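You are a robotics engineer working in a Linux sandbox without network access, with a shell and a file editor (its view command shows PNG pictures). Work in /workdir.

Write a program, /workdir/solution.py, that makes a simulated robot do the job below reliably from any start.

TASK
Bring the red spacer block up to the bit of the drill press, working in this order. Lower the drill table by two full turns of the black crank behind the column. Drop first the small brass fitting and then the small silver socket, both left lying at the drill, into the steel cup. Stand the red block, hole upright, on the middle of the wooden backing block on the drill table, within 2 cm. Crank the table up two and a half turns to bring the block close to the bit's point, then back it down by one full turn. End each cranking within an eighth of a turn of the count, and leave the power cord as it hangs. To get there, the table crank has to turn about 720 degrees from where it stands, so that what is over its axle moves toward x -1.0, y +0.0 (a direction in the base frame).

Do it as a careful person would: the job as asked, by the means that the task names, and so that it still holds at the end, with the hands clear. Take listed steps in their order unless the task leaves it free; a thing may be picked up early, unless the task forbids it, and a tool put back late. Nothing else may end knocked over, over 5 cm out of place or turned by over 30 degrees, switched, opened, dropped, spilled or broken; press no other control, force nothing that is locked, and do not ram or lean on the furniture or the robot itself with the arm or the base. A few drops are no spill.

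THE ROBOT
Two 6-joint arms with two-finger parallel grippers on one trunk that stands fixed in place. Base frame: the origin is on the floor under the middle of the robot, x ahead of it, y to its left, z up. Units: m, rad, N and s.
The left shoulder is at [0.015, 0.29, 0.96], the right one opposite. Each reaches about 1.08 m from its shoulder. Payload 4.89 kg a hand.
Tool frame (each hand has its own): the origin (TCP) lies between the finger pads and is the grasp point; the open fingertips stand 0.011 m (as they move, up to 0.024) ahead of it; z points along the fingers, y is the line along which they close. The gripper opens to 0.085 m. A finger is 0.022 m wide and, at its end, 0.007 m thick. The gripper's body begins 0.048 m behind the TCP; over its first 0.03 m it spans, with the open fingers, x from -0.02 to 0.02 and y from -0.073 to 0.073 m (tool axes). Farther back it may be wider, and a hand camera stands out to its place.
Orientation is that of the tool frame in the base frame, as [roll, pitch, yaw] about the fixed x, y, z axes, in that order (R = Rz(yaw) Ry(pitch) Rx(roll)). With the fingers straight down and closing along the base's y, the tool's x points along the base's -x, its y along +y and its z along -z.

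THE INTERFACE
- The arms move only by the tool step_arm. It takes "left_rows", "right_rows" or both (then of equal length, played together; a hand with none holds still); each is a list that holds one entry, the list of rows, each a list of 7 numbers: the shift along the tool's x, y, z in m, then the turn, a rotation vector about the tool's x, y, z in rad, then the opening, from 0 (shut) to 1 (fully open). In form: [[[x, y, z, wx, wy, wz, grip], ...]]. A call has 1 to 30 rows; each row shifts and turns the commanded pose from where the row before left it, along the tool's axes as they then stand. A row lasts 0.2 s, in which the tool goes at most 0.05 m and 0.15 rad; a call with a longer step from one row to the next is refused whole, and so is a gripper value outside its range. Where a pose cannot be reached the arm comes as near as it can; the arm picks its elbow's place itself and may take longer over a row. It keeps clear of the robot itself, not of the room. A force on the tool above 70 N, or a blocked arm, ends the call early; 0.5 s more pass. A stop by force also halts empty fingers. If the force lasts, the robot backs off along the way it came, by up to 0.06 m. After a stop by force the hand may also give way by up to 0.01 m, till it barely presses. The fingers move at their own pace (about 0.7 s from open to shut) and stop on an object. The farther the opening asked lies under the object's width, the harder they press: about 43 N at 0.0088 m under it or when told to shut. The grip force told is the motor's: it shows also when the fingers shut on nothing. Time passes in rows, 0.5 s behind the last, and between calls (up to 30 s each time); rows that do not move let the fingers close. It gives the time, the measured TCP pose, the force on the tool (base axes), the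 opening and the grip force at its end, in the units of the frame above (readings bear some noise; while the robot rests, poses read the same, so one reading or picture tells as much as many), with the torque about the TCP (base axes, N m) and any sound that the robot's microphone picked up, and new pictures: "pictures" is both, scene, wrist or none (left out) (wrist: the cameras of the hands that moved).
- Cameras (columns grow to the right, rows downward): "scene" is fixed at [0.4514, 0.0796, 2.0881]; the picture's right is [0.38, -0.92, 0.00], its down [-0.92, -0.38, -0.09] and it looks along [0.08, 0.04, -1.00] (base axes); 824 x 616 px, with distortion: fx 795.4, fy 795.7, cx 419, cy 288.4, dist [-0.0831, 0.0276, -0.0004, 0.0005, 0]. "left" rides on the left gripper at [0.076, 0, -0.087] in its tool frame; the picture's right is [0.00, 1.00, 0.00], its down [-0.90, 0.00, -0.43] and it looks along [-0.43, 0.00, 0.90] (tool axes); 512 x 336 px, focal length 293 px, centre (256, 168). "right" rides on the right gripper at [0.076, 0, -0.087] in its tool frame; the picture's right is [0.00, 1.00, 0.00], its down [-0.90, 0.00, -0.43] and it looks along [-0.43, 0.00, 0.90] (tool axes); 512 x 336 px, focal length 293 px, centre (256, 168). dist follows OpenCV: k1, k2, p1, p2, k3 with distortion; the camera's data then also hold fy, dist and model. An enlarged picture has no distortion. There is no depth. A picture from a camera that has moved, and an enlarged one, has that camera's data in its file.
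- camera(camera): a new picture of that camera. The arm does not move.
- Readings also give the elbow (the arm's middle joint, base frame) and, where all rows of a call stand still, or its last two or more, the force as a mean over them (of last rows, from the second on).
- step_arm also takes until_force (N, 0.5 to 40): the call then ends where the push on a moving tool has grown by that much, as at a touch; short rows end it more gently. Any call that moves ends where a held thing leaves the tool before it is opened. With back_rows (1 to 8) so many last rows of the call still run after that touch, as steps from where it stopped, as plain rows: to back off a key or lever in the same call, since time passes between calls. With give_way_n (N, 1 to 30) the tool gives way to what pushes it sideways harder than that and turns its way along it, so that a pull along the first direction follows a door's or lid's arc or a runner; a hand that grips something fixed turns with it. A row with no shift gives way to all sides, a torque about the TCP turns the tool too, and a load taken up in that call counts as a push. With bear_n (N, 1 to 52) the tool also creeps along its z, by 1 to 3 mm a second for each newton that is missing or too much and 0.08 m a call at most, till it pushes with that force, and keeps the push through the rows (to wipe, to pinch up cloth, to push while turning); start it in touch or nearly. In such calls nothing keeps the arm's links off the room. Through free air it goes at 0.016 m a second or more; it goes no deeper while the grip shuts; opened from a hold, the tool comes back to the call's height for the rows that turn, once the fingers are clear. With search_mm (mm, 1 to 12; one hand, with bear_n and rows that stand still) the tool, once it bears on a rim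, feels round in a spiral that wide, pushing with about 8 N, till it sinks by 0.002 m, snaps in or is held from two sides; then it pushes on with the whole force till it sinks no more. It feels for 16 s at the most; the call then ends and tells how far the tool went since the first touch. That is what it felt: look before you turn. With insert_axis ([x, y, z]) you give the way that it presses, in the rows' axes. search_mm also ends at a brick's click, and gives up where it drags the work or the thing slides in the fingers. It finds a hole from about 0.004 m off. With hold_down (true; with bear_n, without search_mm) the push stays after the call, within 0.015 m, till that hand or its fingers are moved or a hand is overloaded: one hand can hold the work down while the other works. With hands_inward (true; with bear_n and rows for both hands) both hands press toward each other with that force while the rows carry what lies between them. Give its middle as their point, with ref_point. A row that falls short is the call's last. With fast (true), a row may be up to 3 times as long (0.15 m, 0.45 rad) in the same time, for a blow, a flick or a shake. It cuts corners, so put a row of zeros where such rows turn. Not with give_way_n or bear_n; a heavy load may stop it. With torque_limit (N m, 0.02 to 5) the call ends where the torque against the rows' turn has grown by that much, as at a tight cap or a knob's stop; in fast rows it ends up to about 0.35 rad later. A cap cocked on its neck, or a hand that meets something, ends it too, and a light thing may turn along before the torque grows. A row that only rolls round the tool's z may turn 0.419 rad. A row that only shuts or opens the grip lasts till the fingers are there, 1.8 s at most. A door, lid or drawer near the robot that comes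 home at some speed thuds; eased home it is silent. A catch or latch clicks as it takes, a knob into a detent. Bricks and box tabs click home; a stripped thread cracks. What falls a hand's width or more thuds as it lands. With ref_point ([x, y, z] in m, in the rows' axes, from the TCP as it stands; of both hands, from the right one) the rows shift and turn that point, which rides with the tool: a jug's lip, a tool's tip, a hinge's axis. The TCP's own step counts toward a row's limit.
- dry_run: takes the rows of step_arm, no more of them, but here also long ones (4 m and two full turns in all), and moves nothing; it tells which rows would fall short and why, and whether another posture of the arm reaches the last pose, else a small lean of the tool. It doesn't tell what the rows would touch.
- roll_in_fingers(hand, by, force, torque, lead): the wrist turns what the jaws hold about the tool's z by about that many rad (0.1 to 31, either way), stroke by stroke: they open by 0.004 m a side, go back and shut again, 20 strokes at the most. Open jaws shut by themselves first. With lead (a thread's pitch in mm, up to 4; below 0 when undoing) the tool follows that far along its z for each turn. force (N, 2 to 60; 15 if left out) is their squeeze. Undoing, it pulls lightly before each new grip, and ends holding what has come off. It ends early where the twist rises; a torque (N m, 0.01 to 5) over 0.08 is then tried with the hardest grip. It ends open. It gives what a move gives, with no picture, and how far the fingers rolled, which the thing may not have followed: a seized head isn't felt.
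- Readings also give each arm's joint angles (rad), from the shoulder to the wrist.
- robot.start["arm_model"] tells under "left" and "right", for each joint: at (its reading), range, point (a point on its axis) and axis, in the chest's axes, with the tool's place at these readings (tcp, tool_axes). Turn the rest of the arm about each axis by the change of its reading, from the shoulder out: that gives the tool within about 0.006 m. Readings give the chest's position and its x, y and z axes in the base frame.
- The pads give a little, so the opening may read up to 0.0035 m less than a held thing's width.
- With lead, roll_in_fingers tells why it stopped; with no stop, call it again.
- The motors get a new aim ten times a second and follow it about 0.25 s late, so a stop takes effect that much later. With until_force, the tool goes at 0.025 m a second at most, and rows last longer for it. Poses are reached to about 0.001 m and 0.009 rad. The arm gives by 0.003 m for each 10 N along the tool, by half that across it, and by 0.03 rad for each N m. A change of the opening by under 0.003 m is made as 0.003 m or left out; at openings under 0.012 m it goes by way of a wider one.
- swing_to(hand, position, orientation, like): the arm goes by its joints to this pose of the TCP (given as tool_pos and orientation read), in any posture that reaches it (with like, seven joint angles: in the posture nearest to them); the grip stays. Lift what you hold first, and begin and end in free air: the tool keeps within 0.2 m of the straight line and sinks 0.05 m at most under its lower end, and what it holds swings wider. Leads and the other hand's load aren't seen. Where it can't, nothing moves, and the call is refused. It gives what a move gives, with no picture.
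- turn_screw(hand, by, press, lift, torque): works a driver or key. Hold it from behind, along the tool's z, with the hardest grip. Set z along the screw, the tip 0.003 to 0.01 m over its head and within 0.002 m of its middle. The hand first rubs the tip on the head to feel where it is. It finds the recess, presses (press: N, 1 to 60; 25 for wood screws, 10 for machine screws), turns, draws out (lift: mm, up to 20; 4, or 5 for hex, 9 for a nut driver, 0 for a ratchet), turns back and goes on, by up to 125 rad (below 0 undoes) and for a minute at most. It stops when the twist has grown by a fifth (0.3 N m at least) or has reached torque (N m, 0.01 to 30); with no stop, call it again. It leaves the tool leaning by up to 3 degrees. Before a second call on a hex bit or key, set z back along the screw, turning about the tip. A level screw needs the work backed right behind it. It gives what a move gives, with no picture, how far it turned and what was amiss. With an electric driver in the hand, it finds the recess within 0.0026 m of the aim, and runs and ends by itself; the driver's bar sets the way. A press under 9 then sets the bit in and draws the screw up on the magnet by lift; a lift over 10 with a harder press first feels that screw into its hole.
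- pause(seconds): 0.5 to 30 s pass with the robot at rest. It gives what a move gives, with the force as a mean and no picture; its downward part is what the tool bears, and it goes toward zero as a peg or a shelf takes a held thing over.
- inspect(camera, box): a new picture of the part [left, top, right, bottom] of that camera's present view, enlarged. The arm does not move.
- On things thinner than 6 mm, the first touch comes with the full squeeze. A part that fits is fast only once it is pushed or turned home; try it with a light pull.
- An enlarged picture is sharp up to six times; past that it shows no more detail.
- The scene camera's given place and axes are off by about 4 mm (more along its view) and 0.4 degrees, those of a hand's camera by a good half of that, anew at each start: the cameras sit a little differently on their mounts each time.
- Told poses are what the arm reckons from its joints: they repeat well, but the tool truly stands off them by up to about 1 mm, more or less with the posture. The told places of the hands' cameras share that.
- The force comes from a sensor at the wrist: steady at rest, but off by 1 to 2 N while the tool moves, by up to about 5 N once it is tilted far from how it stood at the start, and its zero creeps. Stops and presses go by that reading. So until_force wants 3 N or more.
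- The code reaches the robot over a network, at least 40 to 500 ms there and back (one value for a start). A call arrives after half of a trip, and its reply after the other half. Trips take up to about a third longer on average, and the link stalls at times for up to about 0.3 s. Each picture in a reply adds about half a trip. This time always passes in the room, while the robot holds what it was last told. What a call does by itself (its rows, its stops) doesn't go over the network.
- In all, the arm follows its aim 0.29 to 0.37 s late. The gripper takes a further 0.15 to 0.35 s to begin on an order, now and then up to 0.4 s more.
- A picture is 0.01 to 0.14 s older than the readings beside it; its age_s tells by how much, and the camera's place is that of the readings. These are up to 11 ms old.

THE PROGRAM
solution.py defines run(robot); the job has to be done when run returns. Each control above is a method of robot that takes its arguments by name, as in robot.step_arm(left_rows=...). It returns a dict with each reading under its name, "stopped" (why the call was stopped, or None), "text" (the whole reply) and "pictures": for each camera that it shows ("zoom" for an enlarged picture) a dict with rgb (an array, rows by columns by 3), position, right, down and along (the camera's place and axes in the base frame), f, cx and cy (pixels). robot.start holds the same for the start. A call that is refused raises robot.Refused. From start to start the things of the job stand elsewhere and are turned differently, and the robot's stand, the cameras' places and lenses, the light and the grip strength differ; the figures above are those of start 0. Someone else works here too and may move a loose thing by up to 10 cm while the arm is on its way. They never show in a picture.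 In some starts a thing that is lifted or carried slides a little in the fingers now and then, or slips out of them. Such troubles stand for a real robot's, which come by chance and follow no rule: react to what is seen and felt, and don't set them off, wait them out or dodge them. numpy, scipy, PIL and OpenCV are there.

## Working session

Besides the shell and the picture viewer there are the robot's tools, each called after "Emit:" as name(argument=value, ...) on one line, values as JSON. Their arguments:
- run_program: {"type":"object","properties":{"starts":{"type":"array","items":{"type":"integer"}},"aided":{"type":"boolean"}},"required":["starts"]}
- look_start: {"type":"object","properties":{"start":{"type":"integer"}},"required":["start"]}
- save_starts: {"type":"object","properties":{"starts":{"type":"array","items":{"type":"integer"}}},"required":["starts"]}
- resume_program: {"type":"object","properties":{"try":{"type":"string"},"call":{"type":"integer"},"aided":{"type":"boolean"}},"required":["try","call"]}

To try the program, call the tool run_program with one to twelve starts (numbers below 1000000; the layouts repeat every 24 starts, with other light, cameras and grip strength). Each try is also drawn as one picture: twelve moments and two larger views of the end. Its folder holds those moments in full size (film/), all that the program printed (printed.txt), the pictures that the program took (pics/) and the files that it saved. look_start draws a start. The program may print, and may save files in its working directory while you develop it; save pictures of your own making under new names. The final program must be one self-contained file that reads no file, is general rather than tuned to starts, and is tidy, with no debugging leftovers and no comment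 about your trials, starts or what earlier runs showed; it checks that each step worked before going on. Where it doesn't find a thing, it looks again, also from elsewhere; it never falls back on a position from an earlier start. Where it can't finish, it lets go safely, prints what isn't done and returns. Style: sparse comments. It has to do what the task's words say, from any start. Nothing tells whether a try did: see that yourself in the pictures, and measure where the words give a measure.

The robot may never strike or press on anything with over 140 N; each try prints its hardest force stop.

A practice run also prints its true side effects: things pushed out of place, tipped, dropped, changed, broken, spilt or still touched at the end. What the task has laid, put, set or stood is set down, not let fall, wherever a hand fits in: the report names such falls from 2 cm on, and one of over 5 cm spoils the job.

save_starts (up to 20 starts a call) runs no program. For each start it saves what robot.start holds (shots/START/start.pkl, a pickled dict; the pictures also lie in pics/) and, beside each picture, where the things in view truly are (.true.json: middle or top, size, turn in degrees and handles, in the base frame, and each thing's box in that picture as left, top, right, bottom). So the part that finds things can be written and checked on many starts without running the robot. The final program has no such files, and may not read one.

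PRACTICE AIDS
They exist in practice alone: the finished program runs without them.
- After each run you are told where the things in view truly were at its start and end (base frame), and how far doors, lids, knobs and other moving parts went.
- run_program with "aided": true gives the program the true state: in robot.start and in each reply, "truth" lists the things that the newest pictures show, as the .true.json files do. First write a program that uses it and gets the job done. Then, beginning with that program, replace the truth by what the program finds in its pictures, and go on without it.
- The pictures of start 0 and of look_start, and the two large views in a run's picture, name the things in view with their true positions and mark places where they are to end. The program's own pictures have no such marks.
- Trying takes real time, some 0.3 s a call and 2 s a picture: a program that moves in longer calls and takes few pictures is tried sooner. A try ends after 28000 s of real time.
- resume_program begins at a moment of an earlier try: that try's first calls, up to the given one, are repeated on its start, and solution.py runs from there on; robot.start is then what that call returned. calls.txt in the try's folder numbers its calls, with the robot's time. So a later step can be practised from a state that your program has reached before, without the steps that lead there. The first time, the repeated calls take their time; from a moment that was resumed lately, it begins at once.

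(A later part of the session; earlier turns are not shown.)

```bash
cd /workdir; mkdir -p dev; cat > dev/tab.py <<'E'
import pickle,json,numpy as np
for i in range(24):
    s=pickle.load(open(f'shots/{i}/start.pkl','rb'))
    T={}
    for c in ['scene','left','right']:
        for t in json.load(open(f'shots/{i}/pics/000_{c}.true.json'))['things']:
            T.setdefault(t['name'],t)
    print(i,'chest',s['chest position'],np.round(s['chest axes'][0],3),'L',s['left_tool_pos'],'R',s['right_tool_pos'], 'cam',s['pictures']['scene']['position'],s['pictures']['scene']['along'])
    for n,t in T.items():
        print('    ',n,{k:v for k,v in t.items() if k not in('name','box','moves','shut_open')})
E
python3 dev/tab.py
python3 -c "
from PIL import Image
for k in range(2):
    W=Image.new('RGB',(4*515,3*385))
    for i in range(12):
        W.paste(Image.open(f'shots/{k*12+i}/pics/000_scene.png').resize((515,385)),(i%4*515,i//4*385))
    W.save(f'dev/m{k}.png')
"
```

```text
0 chest [-0.0002, -0.0001, 0.96] [1. 0. 0.] L [0.3443, 0.1794, 1.398] R [0.3812, -0.0718, 1.3988] cam [0.4514 0.0796 2.0881] [ 0.0849  0.035  -0.9958]
     table crank {'centre': [0.704, 0.305, 1.013], 'handles': [[0.704, 0.325, 0.99]], 'axis': [0.0, 1.0, 0.0], 'pivot': [0.704, 0.283, 1.07], 'now': -0.0}
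     brass union {'centre': [0.72, -0.044, 1.138], 'size': [0.044, 0.015, 0.013], 'yaw': 158.0, 'tilt': 0, 'foot_top_z': [1.131, 1.145]}
     oil cup {'centre': [0.772, 0.035, 1.169], 'size': [0.072, 0.07, 0.075], 'yaw': 90.0, 'tilt': 0, 'foot_top_z': [1.131, 1.207]}
     socket {'centre': [0.664, -0.099, 1.145], 'size': [0.024, 0.021, 0.028], 'yaw': -89.0, 'tilt': 0, 'foot_top_z': [1.131, 1.159]}
     spacer block {'centre': [0.595, -0.011, 1.106], 'size': [0.04, 0.04, 0.025], 'yaw': 90.0, 'tilt': 0, 'foot_top_z': [1.093, 1.118]}
     wooden backing block {'centre': [0.72, -0.04, 1.112], 'size': [0.21, 0.16, 0.038], 'yaw': 90.0, 'tilt': 0, 'foot_top_z': [1.093, 1.131]}
     drill chuck {'centre': [0.724, -0.041, 1.331], 'axis': [0.0, 0.0, -1.0], 'pivot': [0.724, -0.041, 1.3], 'now': 0.0}
1 chest [-0.0001, 0.0, 0.9599] [1. 0. 0.] L [0.3172, 0.2232, 1.398] R [0.3782, -0.0845, 1.4195] cam [0.3405 0.3002 2.0479] [ 0.1773 -0.2358 -0.9555]
     table crank {'centre': [0.654, 0.305, 1.013], 'handles': [[0.654, 0.325, 0.99]], 'axis': [0.0, 1.0, 0.0], 'pivot': [0.654, 0.283, 1.07], 'now': -0.0}
     brass union {'centre': [0.675, -0.105, 1.138], 'size': [0.044, 0.015, 0.013], 'yaw': -173.0, 'tilt': 0, 'foot_top_z': [1.131, 1.145]}
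     oil cup {'centre': [0.722, 0.035, 1.169], 'size': [0.072, 0.07, 0.075], 'yaw': 90.0, 'tilt': 0, 'foot_top_z': [1.131, 1.207]}
     socket {'centre': [0.602, -0.006, 1.145], 'size': [0.024, 0.021, 0.028], 'yaw': -10.0, 'tilt': 0, 'foot_top_z': [1.131, 1.159]}
     spacer block {'centre': [0.545, -0.011, 1.106], 'size': [0.04, 0.04, 0.025], 'yaw': 90.0, 'tilt': 0, 'foot_top_z': [1.093, 1.118]}
     wooden backing block {'centre': [0.67, -0.04, 1.112], 'size': [0.21, 0.16, 0.038], 'yaw': 90.0, 'tilt': 0, 'foot_top_z': [1.093, 1.131]}
     drill chuck {'centre': [0.674, -0.041, 1.331], 'axis': [0.0, 0.0, -1.0], 'pivot': [0.674, -0.041, 1.3], 'now': 0.0}
2 chest [0.0, 0.0, 0.96] [1. 0. 0.] L [0.3728, 0.2934, 1.398] R [0.3745, -0.1004, 1.4251] cam [ 0.4866 -0.0864  2.078 ] [ 0.1482  0.2463 -0.9578]
     table crank {'centre': [0.804, 0.305, 1.013], 'handles': [[0.804, 0.325, 0.99]], 'axis': [0.0, 1.0, 0.0], 'pivot': [0.804, 0.283, 1.07], 'now': -0.0}
     brass union {'centre': [0.793, -0.033, 1.138], 'size': [0.044, 0.015, 0.013], 'yaw': -11.0, 'tilt': 0, 'foot_top_z': [1.131, 1.145]}
     oil cup {'centre': [0.872, 0.035, 1.169], 'size': [0.072, 0.07, 0.075], 'yaw': 90.0, 'tilt': 0, 'foot_top_z': [1.131, 1.207]}
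     socket {'centre': [0.807, 0.01, 1.145], 'size': [0.024, 0.021, 0.028], 'yaw': 92.0, 'tilt': 0, 'foot_top_z': [1.131, 1.159]}
     spacer block {'centre': [0.695, -0.011, 1.106], 'size': [0.04, 0.04, 0.025], 'yaw': 90.0, 'tilt': 0, 'foot_top_z': [1.093, 1.118]}
     wooden backing block {'centre': [0.82, -0.04, 1.112], 'size': [0.21, 0.16, 0.038], 'yaw': 90.0, 'tilt': 0, 'foot_top_z': [1.093, 1.131]}
3 chest [-0.0, -0.0001, 0.96] [1. 0. 0.] L [0.3208, 0.2186, 1.3979] R [0.3797, -0.0802, 1.3972] cam [0.4709 0.3498 2.0851] [ 0.1727 -0.2042 -0.9636]
     table crank {'centre': [0.804, 0.355, 1.013], 'handles': [[0.804, 0.375, 0.99]], 'axis': [0.0, 1.0, 0.0], 'pivot': [0.804, 0.333, 1.07], 'now': -0.0}
     brass union {'centre': [0.853, -0.01, 1.138], 'size': [0.044, 0.015, 0.013], 'yaw': -2.0, 'tilt': 0, 'foot_top_z': [1.131, 1.145]}
     oil cup {'centre': [0.857, 0.061, 1.169], 'size': [0.072, 0.07, 0.075], 'yaw': 61.0, 'tilt': 0, 'foot_top_z': [1.131, 1.207]}
     socket {'centre': [0.8, -0.017, 1.145], 'size': [0.024, 0.021, 0.028], 'yaw': -10.0, 'tilt': 0, 'foot_top_z': [1.131, 1.159]}
     spacer block {'centre': [0.695, 0.039, 1.106], 'size': [0.04, 0.04, 0.025], 'yaw': 90.0, 'tilt': 0, 'foot_top_z': [1.093, 1.118]}
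     wooden backing block {'centre': [0.82, 0.01, 1.112], 'size': [0.21, 0.16, 0.038], 'yaw': 90.0, 'tilt': 0, 'foot_top_z': [1.093, 1.131]}
4 chest [0.0, -0.0, 0.9601] [1. 0. 0.] L [0.3363, 0.1933, 1.398] R [0.384, -0.0541, 1.398] cam [0.2763 0.0499 2.0467] [ 0.4291  0.0605 -0.9012]
     table crank {'centre': [0.754, 0.305, 1.013], 'handles': [[0.754, 0.325, 0.99]], 'axis': [0.0, 1.0, 0.0], 'pivot': [0.754, 0.283, 1.07], 'now': -0.0}
     brass union {'centre': [0.78, -0.056, 1.138], 'size': [0.044, 0.015, 0.013], 'yaw': 54.0, 'tilt': 0, 'foot_top_z': [1.131, 1.145]}
     oil cup {'centre': [0.797, 0.026, 1.169], 'size': [0.072, 0.07, 0.075], 'yaw': 85.0, 'tilt': 0, 'foot_top_z': [1.131, 1.207]}
     socket {'centre': [0.72, -0.036, 1.145], 'size': [0.024, 0.021, 0.028], 'yaw': -2.0, 'tilt': 0, 'foot_top_z': [1.131, 1.159]}
     spacer block {'centre': [0.645, -0.011, 1.106], 'size': [0.04, 0.04, 0.025], 'yaw': 90.0, 'tilt': 0, 'foot_top_z': [1.093, 1.118]}
     wooden backing block {'centre': [0.77, -0.04, 1.112], 'size': [0.21, 0.16, 0.038], 'yaw': 90.0, 'tilt': 0, 'foot_top_z': [1.093, 1.131]}
     drill chuck {'centre': [0.774, -0.041, 1.331], 'axis': [0.0, 0.0, -1.0], 'pivot': [0.774, -0.041, 1.3], 'now': 0.0}
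5 chest [0.0, -0.0, 0.9601] [1. 0. 0.] L [0.3386, 0.3312, 1.3983] R [0.3869, -0.0246, 1.4191] cam [0.4184 0.2042 2.0881] [ 0.1814  0.0127 -0.9833]
     table crank {'centre': [0.754, 0.405, 1.013], 'handles': [[0.754, 0.425, 0.99]], 'axis': [0.0, 1.0, 0.0], 'pivot': [0.754, 0.383, 1.07], 'now': -0.0}
     brass union {'centre': [0.841, 0.05, 1.138], 'size': [0.044, 0.015, 0.013], 'yaw': -89.0, 'tilt': 0, 'foot_top_z': [1.131, 1.145]}
     oil cup {'centre': [0.822, 0.135, 1.169], 'size': [0.072, 0.07, 0.075], 'yaw': 90.0, 'tilt': 0, 'foot_top_z': [1.131, 1.207]}
     socket {'centre': [0.703, 0.109, 1.145], 'size': [0.024, 0.021, 0.028], 'yaw': -106.0, 'tilt': 0, 'foot_top_z': [1.131, 1.159]}
     spacer block {'centre': [0.645, 0.089, 1.106], 'size': [0.04, 0.04, 0.025], 'yaw': 90.0, 'tilt': 0, 'foot_top_z': [1.093, 1.118]}
     wooden backing block {'centre': [0.77, 0.06, 1.112], 'size': [0.21, 0.16, 0.038], 'yaw': 90.0, 'tilt': 0, 'foot_top_z': [1.093, 1.131]}
     drill chuck {'centre': [0.774, 0.059, 1.331], 'axis': [0.0, 0.0, -1.0], 'pivot': [0.774, 0.059, 1.3], 'now': 0.0}
6 chest [-0.0001, -0.0001, 0.96] [1. 0. 0.] L [0.3643, 0.304, 1.398] R [0.386, -0.0363, 1.3984] cam [0.2652 0.0821 2.0356] [ 0.3167  0.0617 -0.9465]
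     table crank {'centre': [0.704, 0.355, 1.013], 'handles': [[0.704, 0.375, 0.99]], 'axis': [0.0, 1.0, 0.0], 'pivot': [0.704, 0.333, 1.07], 'now': -0.0}
     brass union {'centre': [0.713, -0.045, 1.138], 'size': [0.044, 0.015, 0.013], 'yaw': 37.0, 'tilt': 0, 'foot_top_z': [1.131, 1.145]}
     oil cup {'centre': [0.739, 0.062, 1.169], 'size': [0.072, 0.07, 0.075], 'yaw': 103.0, 'tilt': 0, 'foot_top_z': [1.131, 1.207]}
     socket {'centre': [0.665, 0.03, 1.145], 'size': [0.024, 0.021, 0.028], 'yaw': -180.0, 'tilt': 0, 'foot_top_z': [1.131, 1.159]}
     spacer block {'centre': [0.595, 0.039, 1.106], 'size': [0.04, 0.04, 0.025], 'yaw': 90.0, 'tilt': 0, 'foot_top_z': [1.093, 1.118]}
     wooden backing block {'centre': [0.72, 0.01, 1.112], 'size': [0.21, 0.16, 0.038], 'yaw': 90.0, 'tilt': 0, 'foot_top_z': [1.093, 1.131]}
     drill chuck {'centre': [0.724, 0.009, 1.331], 'axis': [0.0, 0.0, -1.0], 'pivot': [0.724, 0.009, 1.3], 'now': 0.0}
7 chest [-0.0, -0.0001, 0.9596] [1. 0. 0.] L [0.312, 0.2305, 1.3985] R [0.37, -0.1166, 1.3981] cam [ 0.3724 -0.072   2.0852] [ 0.3474  0.1724 -0.9217]
     table crank {'centre': [0.854, 0.305, 1.013], 'handles': [[0.854, 0.325, 0.99]], 'axis': [0.0, 1.0, 0.0], 'pivot': [0.854, 0.283, 1.07], 'now': -0.0}
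     brass union {'centre': [0.812, 0.025, 1.138], 'size': [0.044, 0.015, 0.013], 'yaw': 152.0, 'tilt': 0, 'foot_top_z': [1.131, 1.145]}
     oil cup {'centre': [0.911, 0.025, 1.169], 'size': [0.072, 0.07, 0.075], 'yaw': 59.0, 'tilt': 0, 'foot_top_z': [1.131, 1.207]}
     socket {'centre': [0.836, -0.075, 1.145], 'size': [0.024, 0.021, 0.028], 'yaw': 11.0, 'tilt': 0, 'foot_top_z': [1.131, 1.159]}
     spacer block {'centre': [0.745, -0.011, 1.106], 'size': [0.04, 0.04, 0.025], 'yaw': 90.0, 'tilt': 0, 'foot_top_z': [1.093, 1.118]}
     wooden backing block {'centre': [0.87, -0.04, 1.112], 'size': [0.21, 0.16, 0.038], 'yaw': 90.0, 'tilt': 0, 'foot_top_z': [1.093, 1.131]}
8 chest [0.0, 0.0001, 0.9601] [1. 0. 0.] L [0.3124, 0.2305, 1.3976] R [0.3718, -0.1101, 1.3981] cam [0.3158 0.0264 2.0669] [ 0.1918  0.0618 -0.9795]
     table crank {'centre': [0.654, 0.305, 1.013], 'handles': [[0.654, 0.325, 0.99]], 'axis': [0.0, 1.0, 0.0], 'pivot': [0.654, 0.283, 1.07], 'now': -0.0}
     brass union {'centre': [0.617, 0.021, 1.138], 'size': [0.044, 0.015, 0.013], 'yaw': 49.0, 'tilt': 0, 'foot_top_z': [1.131, 1.145]}
     oil cup {'centre': [0.722, 0.035, 1.169], 'size': [0.072, 0.07, 0.075], 'yaw': 90.0, 'tilt': 0, 'foot_top_z': [1.131, 1.207]}
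     socket {'centre': [0.643, -0.106, 1.145], 'size': [0.024, 0.021, 0.028], 'yaw': -137.0, 'tilt': 0, 'foot_top_z': [1.131, 1.159]}
     spacer block {'centre': [0.545, -0.011, 1.106], 'size': [0.04, 0.04, 0.025], 'yaw': 90.0, 'tilt': 0, 'foot_top_z': [1.093, 1.118]}
     wooden backing block {'centre': [0.67, -0.04, 1.112], 'size': [0.21, 0.16, 0.038], 'yaw': 90.0, 'tilt': 0, 'foot_top_z': [1.093, 1.131]}
     drill chuck {'centre': [0.674, -0.041, 1.331], 'axis': [0.0, 0.0, -1.0], 'pivot': [0.674, -0.041, 1.3], 'now': 0.0}
9 chest [-0.0002, -0.0, 0.96] [1. 0. 0.] L [0.352, 0.3178, 1.4306] R [0.3861, -0.0435, 1.3983] cam [0.2475 0.1512 2.0293] [ 4.336e-01  8.000e-04 -9.011e-01]
     table crank {'centre': [0.704, 0.355, 1.013], 'handles': [[0.704, 0.375, 0.99]], 'axis': [0.0, 1.0, 0.0], 'pivot': [0.704, 0.333, 1.07], 'now': -0.0}
     brass union {'centre': [0.773, 0.003, 1.138], 'size': [0.044, 0.015, 0.013], 'yaw': 79.0, 'tilt': 0, 'foot_top_z': [1.131, 1.145]}
     oil cup {'centre': [0.734, 0.077, 1.169], 'size': [0.072, 0.07, 0.075], 'yaw': -93.0, 'tilt': 0, 'foot_top_z': [1.131, 1.207]}
     socket {'centre': [0.691, -0.055, 1.145], 'size': [0.024, 0.021, 0.028], 'yaw': 103.0, 'tilt': 0, 'foot_top_z': [1.131, 1.159]}
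     spacer block {'centre': [0.595, 0.039, 1.106], 'size': [0.04, 0.04, 0.025], 'yaw': 90.0, 'tilt': 0, 'foot_top_z': [1.093, 1.118]}
     wooden backing block {'centre': [0.72, 0.01, 1.112], 'size': [0.21, 0.16, 0.038], 'yaw': 90.0, 'tilt': 0, 'foot_top_z': [1.093, 1.131]}
     drill chuck {'centre': [0.724, 0.009, 1.331], 'axis': [0.0, 0.0, -1.0], 'pivot': [0.724, 0.009, 1.3], 'now': 0.0}
10 chest [-0.0002, 0.0001, 0.9599] [1. 0. 0.] L [0.343, 0.1815, 1.3983] R [0.3736, -0.1054, 1.3986] cam [ 0.3468 -0.0627  2.0509] [ 0.2469  0.1327 -0.9599]
     table crank {'centre': [0.704, 0.305, 1.013], 'handles': [[0.704, 0.325, 0.99]], 'axis': [0.0, 1.0, 0.0], 'pivot': [0.704, 0.283, 1.07], 'now': -0.0}
     brass union {'centre': [0.69, -0.029, 1.138], 'size': [0.044, 0.015, 0.013], 'yaw': -121.0, 'tilt': 0, 'foot_top_z': [1.131, 1.145]}
     oil cup {'centre': [0.769, -0.01, 1.169], 'size': [0.072, 0.07, 0.075], 'yaw': -95.0, 'tilt': 0, 'foot_top_z': [1.131, 1.207]}
     socket {'centre': [0.735, -0.089, 1.145], 'size': [0.024, 0.021, 0.028], 'yaw': 59.0, 'tilt': 0, 'foot_top_z': [1.131, 1.159]}
     spacer block {'centre': [0.595, -0.011, 1.106], 'size': [0.04, 0.04, 0.025], 'yaw': 90.0, 'tilt': 0, 'foot_top_z': [1.093, 1.118]}
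     wooden backing block {'centre': [0.72, -0.04, 1.112], 'size': [0.21, 0.16, 0.038], 'yaw': 90.0, 'tilt': 0, 'foot_top_z': [1.093, 1.131]}
     drill chuck {'centre': [0.724, -0.041, 1.331], 'axis': [0.0, 0.0, -1.0], 'pivot': [0.724, -0.041, 1.3], 'now': 0.0}
     drill quill {'centre': [0.738, -0.049, 1.441], 'axis': [0.0, 0.0, -1.0], 'now': -0.0}
11 chest [-0.0, -0.0001, 0.9601] [1. 0. 0.] L [0.329, 0.2053, 1.3987] R [0.3782, -0.0875, 1.3983] cam [0.491  0.3567 2.0808] [ 0.2393 -0.2267 -0.9441]
     table crank {'centre': [0.854, 0.305, 1.013], 'handles': [[0.854, 0.325, 0.99]], 'axis': [0.0, 1.0, 0.0], 'pivot': [0.854, 0.283, 1.07], 'now': -0.0}
     brass union {'centre': [0.923, -0.052, 1.138], 'size': [0.044, 0.015, 0.013], 'yaw': 83.0, 'tilt': 0, 'foot_top_z': [1.131, 1.145]}
     oil cup {'centre': [0.922, 0.035, 1.169], 'size': [0.072, 0.07, 0.075], 'yaw': 90.0, 'tilt': 0, 'foot_top_z': [1.131, 1.207]}
     socket {'centre': [0.821, -0.088, 1.145], 'size': [0.024, 0.021, 0.028], 'yaw': 64.0, 'tilt': 0, 'foot_top_z': [1.131, 1.159]}
     spacer block {'centre': [0.745, -0.011, 1.106], 'size': [0.04, 0.04, 0.025], 'yaw': 90.0, 'tilt': 0, 'foot_top_z': [1.093, 1.118]}
     wooden backing block {'centre': [0.87, -0.04, 1.112], 'size': [0.21, 0.16, 0.038], 'yaw': 90.0, 'tilt': 0, 'foot_top_z': [1.093, 1.131]}
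12 chest [-0.0002, 0.0001, 0.96] [1. 0. 0.] L [0.3208, 0.2183, 1.3981] R [0.3843, -0.0503, 1.3982] cam [0.2681 0.3101 2.0313] [ 0.313  -0.1904 -0.9305]
     table crank {'centre': [0.704, 0.355, 1.013], 'handles': [[0.704, 0.375, 0.99]], 'axis': [0.0, 1.0, 0.0], 'pivot': [0.704, 0.333, 1.07], 'now': -0.0}
     brass union {'centre': [0.664, -0.029, 1.138], 'size': [0.044, 0.015, 0.013], 'yaw': 40.0, 'tilt': 0, 'foot_top_z': [1.131, 1.145]}
     oil cup {'centre': [0.736, 0.068, 1.169], 'size': [0.072, 0.07, 0.075], 'yaw': 173.0, 'tilt': 0, 'foot_top_z': [1.131, 1.207]}
     socket {'centre': [0.665, 0.03, 1.145], 'size': [0.024, 0.021, 0.028], 'yaw': -180.0, 'tilt': 0, 'foot_top_z': [1.131, 1.159]}
     spacer block {'centre': [0.595, 0.039, 1.106], 'size': [0.04, 0.04, 0.025], 'yaw': 90.0, 'tilt': 0, 'foot_top_z': [1.093, 1.118]}
     wooden backing block {'centre': [0.72, 0.01, 1.112], 'size': [0.21, 0.16, 0.038], 'yaw': 90.0, 'tilt': 0, 'foot_top_z': [1.093, 1.131]}
     drill chuck {'centre': [0.724, 0.009, 1.331], 'axis': [0.0, 0.0, -1.0], 'pivot': [0.724, 0.009, 1.3], 'now': 0.0}
13 chest [0.0001, -0.0001, 0.96] [1. 0. 0.] L [0.3386, 0.1887, 1.3981] R [0.3833, -0.0592, 1.3983] cam [0.4368 0.1465 2.0892] [ 0.1649 -0.0271 -0.9859]
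     table crank {'centre': [0.754, 0.305, 1.013], 'handles': [[0.754, 0.325, 0.99]], 'axis': [0.0, 1.0, 0.0], 'pivot': [0.754, 0.283, 1.07], 'now': -0.0}
     brass union {'centre': [0.735, 0.028, 1.138], 'size': [0.044, 0.015, 0.013], 'yaw': 6.0, 'tilt': 0, 'foot_top_z': [1.131, 1.145]}
     oil cup {'centre': [0.819, 0.015, 1.169], 'size': [0.072, 0.07, 0.075], 'yaw': -10.0, 'tilt': 0, 'foot_top_z': [1.131, 1.207]}
     socket {'centre': [0.746, -0.08, 1.145], 'size': [0.024, 0.021, 0.028], 'yaw': -113.0, 'tilt': 0, 'foot_top_z': [1.131, 1.159]}
     spacer block {'centre': [0.645, -0.011, 1.106], 'size': [0.04, 0.04, 0.025], 'yaw': 90.0, 'tilt': 0, 'foot_top_z': [1.093, 1.118]}
     wooden backing block {'centre': [0.77, -0.04, 1.112], 'size': [0.21, 0.16, 0.038], 'yaw': 90.0, 'tilt': 0, 'foot_top_z': [1.093, 1.131]}
     drill chuck {'centre': [0.774, -0.041, 1.331], 'axis': [0.0, 0.0, -1.0], 'pivot': [0.774, -0.041, 1.3], 'now': 0.0}
14 chest [-0.0002, -0.0001, 0.9599] [1. 0. 0.] L [0.3219, 0.2179, 1.4414] R [0.3786, -0.0855, 1.4312] cam [ 0.2982 -0.0426  2.0514] [ 0.3797  0.1481 -0.9132]
     table crank {'centre': [0.804, 0.305, 1.013], 'handles': [[0.804, 0.325, 0.99]], 'axis': [0.0, 1.0, 0.0], 'pivot': [0.804, 0.283, 1.07], 'now': -0.0}
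     brass union {'centre': [0.77, 0.045, 1.138], 'size': [0.044, 0.015, 0.013], 'yaw': -180.0, 'tilt': 0, 'foot_top_z': [1.131, 1.145]}
     oil cup {'centre': [0.856, 0.003, 1.169], 'size': [0.072, 0.07, 0.075], 'yaw': 144.0, 'tilt': 0, 'foot_top_z': [1.131, 1.207]}
     socket {'centre': [0.765, -0.02, 1.145], 'size': [0.024, 0.021, 0.028], 'yaw': -180.0, 'tilt': 0, 'foot_top_z': [1.131, 1.159]}
     spacer block {'centre': [0.695, -0.011, 1.106], 'size': [0.04, 0.04, 0.025], 'yaw': 90.0, 'tilt': 0, 'foot_top_z': [1.093, 1.118]}
     wooden backing block {'centre': [0.82, -0.04, 1.112], 'size': [0.21, 0.16, 0.038], 'yaw': 90.0, 'tilt': 0, 'foot_top_z': [1.093, 1.131]}
15 chest [-0.0002, -0.0001, 0.9599] [1. 0. 0.] L [0.3407, 0.1854, 1.3981] R [0.3771, -0.0877, 1.3973] cam [0.4084 0.1422 2.0816] [ 0.1376 -0.022  -0.9902]
     table crank {'centre': [0.704, 0.305, 1.013], 'handles': [[0.704, 0.325, 0.99]], 'axis': [0.0, 1.0, 0.0], 'pivot': [0.704, 0.283, 1.07], 'now': -0.0}
     brass union {'centre': [0.653, -0.005, 1.138], 'size': [0.044, 0.015, 0.013], 'yaw': 62.0, 'tilt': 0, 'foot_top_z': [1.131, 1.145]}
     oil cup {'centre': [0.753, 0.005, 1.169], 'size': [0.072, 0.07, 0.075], 'yaw': -156.0, 'tilt': 0, 'foot_top_z': [1.131, 1.207]}
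     socket {'centre': [0.658, -0.066, 1.145], 'size': [0.024, 0.021, 0.028], 'yaw': -179.0, 'tilt': 0, 'foot_top_z': [1.131, 1.159]}
     spacer block {'centre': [0.595, -0.011, 1.106], 'size': [0.04, 0.04, 0.025], 'yaw': 90.0, 'tilt': 0, 'foot_top_z': [1.093, 1.118]}
     wooden backing block {'centre': [0.72, -0.04, 1.112], 'size': [0.21, 0.16, 0.038], 'yaw': 90.0, 'tilt': 0, 'foot_top_z': [1.093, 1.131]}
     drill chuck {'centre': [0.724, -0.041, 1.331], 'axis': [0.0, 0.0, -1.0], 'pivot': [0.724, -0.041, 1.3], 'now': 0.0}
16 chest [-0.0001, 0.0001, 0.9601] [1. 0. 0.] L [0.2622, 0.395, 1.3984] R [0.3868, 0.021, 1.3978] cam [0.3248 0.3229 2.3049] [ 0.0155  0.4825 -0.8758]
     table crank {'centre': [0.247, 1.173, 1.013], 'handles': [[0.233, 1.187, 0.99]], 'axis': [-0.71, 0.71, 0.0], 'pivot': [0.262, 1.158, 1.07], 'now': -0.0}
     brass union {'centre': [0.554, 0.968, 1.138], 'size': [0.044, 0.015, 0.013], 'yaw': -61.0, 'tilt': 0, 'foot_top_z': [1.131, 1.145]}
     oil cup {'centre': [0.485, 1.022, 1.169], 'size': [0.072, 0.07, 0.075], 'yaw': -119.0, 'tilt': 0, 'foot_top_z': [1.131, 1.207]}
     socket {'centre': [0.457, 0.89, 1.145], 'size': [0.024, 0.021, 0.028], 'yaw': 173.0, 'tilt': 0, 'foot_top_z': [1.131, 1.159]}
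     spacer block {'centre': [0.393, 0.872, 1.106], 'size': [0.04, 0.04, 0.025], 'yaw': 135.0, 'tilt': 0, 'foot_top_z': [1.093, 1.118]}
     wooden backing block {'centre': [0.502, 0.94, 1.112], 'size': [0.21, 0.16, 0.038], 'yaw': 135.0, 'tilt': 0, 'foot_top_z': [1.093, 1.131]}
17 chest [0.0002, 0.0, 0.96] [1. 0. 0.] L [0.328, 0.2071, 1.3983] R [0.3752, -0.099, 1.3979] cam [0.4388 0.0738 2.0955] [ 0.1527  0.0437 -0.9873]
     table crank {'centre': [0.754, 0.305, 1.013], 'handles': [[0.754, 0.325, 0.99]], 'axis': [0.0, 1.0, 0.0], 'pivot': [0.754, 0.283, 1.07], 'now': -0.0}
     brass union {'centre': [0.741, -0.047, 1.138], 'size': [0.044, 0.015, 0.013], 'yaw': -73.0, 'tilt': 0, 'foot_top_z': [1.131, 1.145]}
     oil cup {'centre': [0.822, 0.035, 1.169], 'size': [0.072, 0.07, 0.075], 'yaw': 90.0, 'tilt': 0, 'foot_top_z': [1.131, 1.207]}
     socket {'centre': [0.792, -0.076, 1.145], 'size': [0.024, 0.021, 0.028], 'yaw': 161.0, 'tilt': 0, 'foot_top_z': [1.131, 1.159]}
     spacer block {'centre': [0.645, -0.011, 1.106], 'size': [0.04, 0.04, 0.025], 'yaw': 90.0, 'tilt': 0, 'foot_top_z': [1.093, 1.118]}
     wooden backing block {'centre': [0.77, -0.04, 1.112], 'size': [0.21, 0.16, 0.038], 'yaw': 90.0, 'tilt': 0, 'foot_top_z': [1.093, 1.131]}
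     drill chuck {'centre': [0.774, -0.041, 1.331], 'axis': [0.0, 0.0, -1.0], 'pivot': [0.774, -0.041, 1.3], 'now': 0.0}
18 chest [-0.0001, 0.0001, 0.96] [1. 0. 0.] L [0.3284, 0.2059, 1.3988] R [0.3794, -0.0812, 1.3976] cam [ 0.3497 -0.011   2.0715] [ 0.1776  0.0686 -0.9817]
     table crank {'centre': [0.654, 0.305, 1.013], 'handles': [[0.654, 0.325, 0.99]], 'axis': [0.0, 1.0, 0.0], 'pivot': [0.654, 0.283, 1.07], 'now': -0.0}
     brass union {'centre': [0.617, -0.072, 1.138], 'size': [0.044, 0.015, 0.013], 'yaw': 33.0, 'tilt': 0, 'foot_top_z': [1.131, 1.145]}
     oil cup {'centre': [0.711, -0.09, 1.169], 'size': [0.072, 0.07, 0.075], 'yaw': -66.0, 'tilt': 0, 'foot_top_z': [1.131, 1.207]}
     socket {'centre': [0.636, -0.117, 1.145], 'size': [0.024, 0.021, 0.028], 'yaw': 25.0, 'tilt': 0, 'foot_top_z': [1.131, 1.159]}
     spacer block {'centre': [0.545, -0.011, 1.106], 'size': [0.04, 0.04, 0.025], 'yaw': 90.0, 'tilt': 0, 'foot_top_z': [1.093, 1.118]}
     wooden backing block {'centre': [0.67, -0.04, 1.112], 'size': [0.21, 0.16, 0.038], 'yaw': 90.0, 'tilt': 0, 'foot_top_z': [1.093, 1.131]}
     drill chuck {'centre': [0.674, -0.041, 1.331], 'axis': [0.0, 0.0, -1.0], 'pivot': [0.674, -0.041, 1.3], 'now': 0.0}
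19 chest [-0.0, 0.0001, 0.9599] [1. 0. 0.] L [0.3332, 0.1988, 1.3984] R [0.3666, -0.1272, 1.3981] cam [0.4748 0.1972 2.1096] [ 0.138  -0.1478 -0.9793]
     table crank {'centre': [0.854, 0.305, 1.013], 'handles': [[0.854, 0.325, 0.99]], 'axis': [0.0, 1.0, 0.0], 'pivot': [0.854, 0.283, 1.07], 'now': -0.0}
     brass union {'centre': [0.818, 0.02, 1.138], 'size': [0.044, 0.015, 0.013], 'yaw': -51.0, 'tilt': 0, 'foot_top_z': [1.131, 1.145]}
     oil cup {'centre': [0.922, 0.035, 1.169], 'size': [0.072, 0.07, 0.075], 'yaw': 90.0, 'tilt': 0, 'foot_top_z': [1.131, 1.207]}
     socket {'centre': [0.809, -0.083, 1.145], 'size': [0.024, 0.021, 0.028], 'yaw': -155.0, 'tilt': 0, 'foot_top_z': [1.131, 1.159]}
     spacer block {'centre': [0.745, -0.011, 1.106], 'size': [0.04, 0.04, 0.025], 'yaw': 90.0, 'tilt': 0, 'foot_top_z': [1.093, 1.118]}
     wooden backing block {'centre': [0.87, -0.04, 1.112], 'size': [0.21, 0.16, 0.038], 'yaw': 90.0, 'tilt': 0, 'foot_top_z': [1.093, 1.131]}
20 chest [0.0001, -0.0, 0.96] [1. 0. 0.] L [0.3307, 0.2021, 1.3986] R [0.3698, -0.1181, 1.3979] cam [0.3582 0.058  2.079 ] [ 0.1355  0.0529 -0.9894]
     table crank {'centre': [0.654, 0.305, 1.013], 'handles': [[0.654, 0.325, 0.99]], 'axis': [0.0, 1.0, 0.0], 'pivot': [0.654, 0.283, 1.07], 'now': -0.0}
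     brass union {'centre': [0.685, -0.036, 1.138], 'size': [0.044, 0.015, 0.013], 'yaw': -171.0, 'tilt': 0, 'foot_top_z': [1.131, 1.145]}
     oil cup {'centre': [0.722, 0.035, 1.169], 'size': [0.072, 0.07, 0.075], 'yaw': 90.0, 'tilt': 0, 'foot_top_z': [1.131, 1.207]}
     socket {'centre': [0.696, -0.113, 1.145], 'size': [0.024, 0.021, 0.028], 'yaw': -95.0, 'tilt': 0, 'foot_top_z': [1.131, 1.159]}
     spacer block {'centre': [0.545, -0.011, 1.106], 'size': [0.04, 0.04, 0.025], 'yaw': 90.0, 'tilt': 0, 'foot_top_z': [1.093, 1.118]}
     wooden backing block {'centre': [0.67, -0.04, 1.112], 'size': [0.21, 0.16, 0.038], 'yaw': 90.0, 'tilt': 0, 'foot_top_z': [1.093, 1.131]}
     drill chuck {'centre': [0.674, -0.041, 1.331], 'axis': [0.0, 0.0, -1.0], 'pivot': [0.674, -0.041, 1.3], 'now': 0.0}
21 chest [0.0001, 0.0, 0.9601] [1. 0. 0.] L [0.3149, 0.2265, 1.3982] R [0.3752, -0.1004, 1.3982] cam [0.3107 0.2657 2.0469] [ 0.3143 -0.1813 -0.9319]
     table crank {'centre': [0.754, 0.305, 1.013], 'handles': [[0.754, 0.325, 0.99]], 'axis': [0.0, 1.0, 0.0], 'pivot': [0.754, 0.283, 1.07], 'now': -0.0}
     brass union {'centre': [0.827, -0.087, 1.138], 'size': [0.044, 0.015, 0.013], 'yaw': -134.0, 'tilt': 0, 'foot_top_z': [1.131, 1.145]}
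     oil cup {'centre': [0.822, 0.035, 1.169], 'size': [0.072, 0.07, 0.075], 'yaw': 90.0, 'tilt': 0, 'foot_top_z': [1.131, 1.207]}
     socket {'centre': [0.74, -0.016, 1.145], 'size': [0.024, 0.021, 0.028], 'yaw': -124.0, 'tilt': 0, 'foot_top_z': [1.131, 1.159]}
     spacer block {'centre': [0.645, -0.011, 1.106], 'size': [0.04, 0.04, 0.025], 'yaw': 90.0, 'tilt': 0, 'foot_top_z': [1.093, 1.118]}
     wooden backing block {'centre': [0.77, -0.04, 1.112], 'size': [0.21, 0.16, 0.038], 'yaw': 90.0, 'tilt': 0, 'foot_top_z': [1.093, 1.131]}
     drill chuck {'centre': [0.774, -0.041, 1.331], 'axis': [0.0, 0.0, -1.0], 'pivot': [0.774, -0.041, 1.3], 'now': 0.0}
22 chest [-0.0001, 0.0001, 0.96] [1. 0. 0.] L [0.3246, 0.2114, 1.3979] R [0.3774, -0.089, 1.4207] cam [0.3733 0.3185 2.0568] [ 0.2913 -0.2329 -0.9278]
     table crank {'centre': [0.804, 0.305, 1.013], 'handles': [[0.804, 0.325, 0.99]], 'axis': [0.0, 1.0, 0.0], 'pivot': [0.804, 0.283, 1.07], 'now': -0.0}
     brass union {'centre': [0.877, 0.046, 1.138], 'size': [0.044, 0.015, 0.013], 'yaw': 158.0, 'tilt': 0, 'foot_top_z': [1.131, 1.145]}
     oil cup {'centre': [0.836, -0.056, 1.169], 'size': [0.072, 0.07, 0.075], 'yaw': -119.0, 'tilt': 0, 'foot_top_z': [1.131, 1.207]}
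     socket {'centre': [0.752, -0.108, 1.145], 'size': [0.024, 0.021, 0.028], 'yaw': -110.0, 'tilt': 0, 'foot_top_z': [1.131, 1.159]}
     spacer block {'centre': [0.695, -0.011, 1.106], 'size': [0.04, 0.04, 0.025], 'yaw': 90.0, 'tilt': 0, 'foot_top_z': [1.093, 1.118]}
     wooden backing block {'centre': [0.82, -0.04, 1.112], 'size': [0.21, 0.16, 0.038], 'yaw': 90.0, 'tilt': 0, 'foot_top_z': [1.093, 1.131]}
23 chest [-0.0, -0.0001, 0.9598] [ 1. -0.  0.] L [0.388, -0.0008, 1.398] R [0.3206, -0.3494, 1.4318] cam [0.4039 0.0112 2.042 ] [ 0.0564 -0.3593 -0.9315]
     table crank {'centre': [0.714, -0.282, 1.013], 'handles': [[0.728, -0.268, 0.99]], 'axis': [0.71, 0.71, 0.0], 'pivot': [0.698, -0.298, 1.07], 'now': -0.0}
     brass union {'centre': [0.478, -0.522, 1.138], 'size': [0.044, 0.015, 0.013], 'yaw': 17.0, 'tilt': 0, 'foot_top_z': [1.131, 1.145]}
     oil cup {'centre': [0.571, -0.521, 1.169], 'size': [0.072, 0.07, 0.075], 'yaw': 45.0, 'tilt': 0, 'foot_top_z': [1.131, 1.207]}
     socket {'centre': [0.434, -0.556, 1.145], 'size': [0.024, 0.021, 0.028], 'yaw': 104.0, 'tilt': 0, 'foot_top_z': [1.131, 1.159]}
     spacer block {'centre': [0.413, -0.429, 1.106], 'size': [0.04, 0.04, 0.025], 'yaw': 45.0, 'tilt': 0, 'foot_top_z': [1.093, 1.118]}
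     wooden backing block {'centre': [0.481, -0.538, 1.112], 'size': [0.21, 0.16, 0.038], 'yaw': 45.0, 'tilt': 0, 'foot_top_z': [1.093, 1.131]}
     drill chuck {'centre': [0.483, -0.541, 1.331], 'axis': [0.0, 0.0, -1.0], 'pivot': [0.483, -0.541, 1.3], 'now': 0.0}
```

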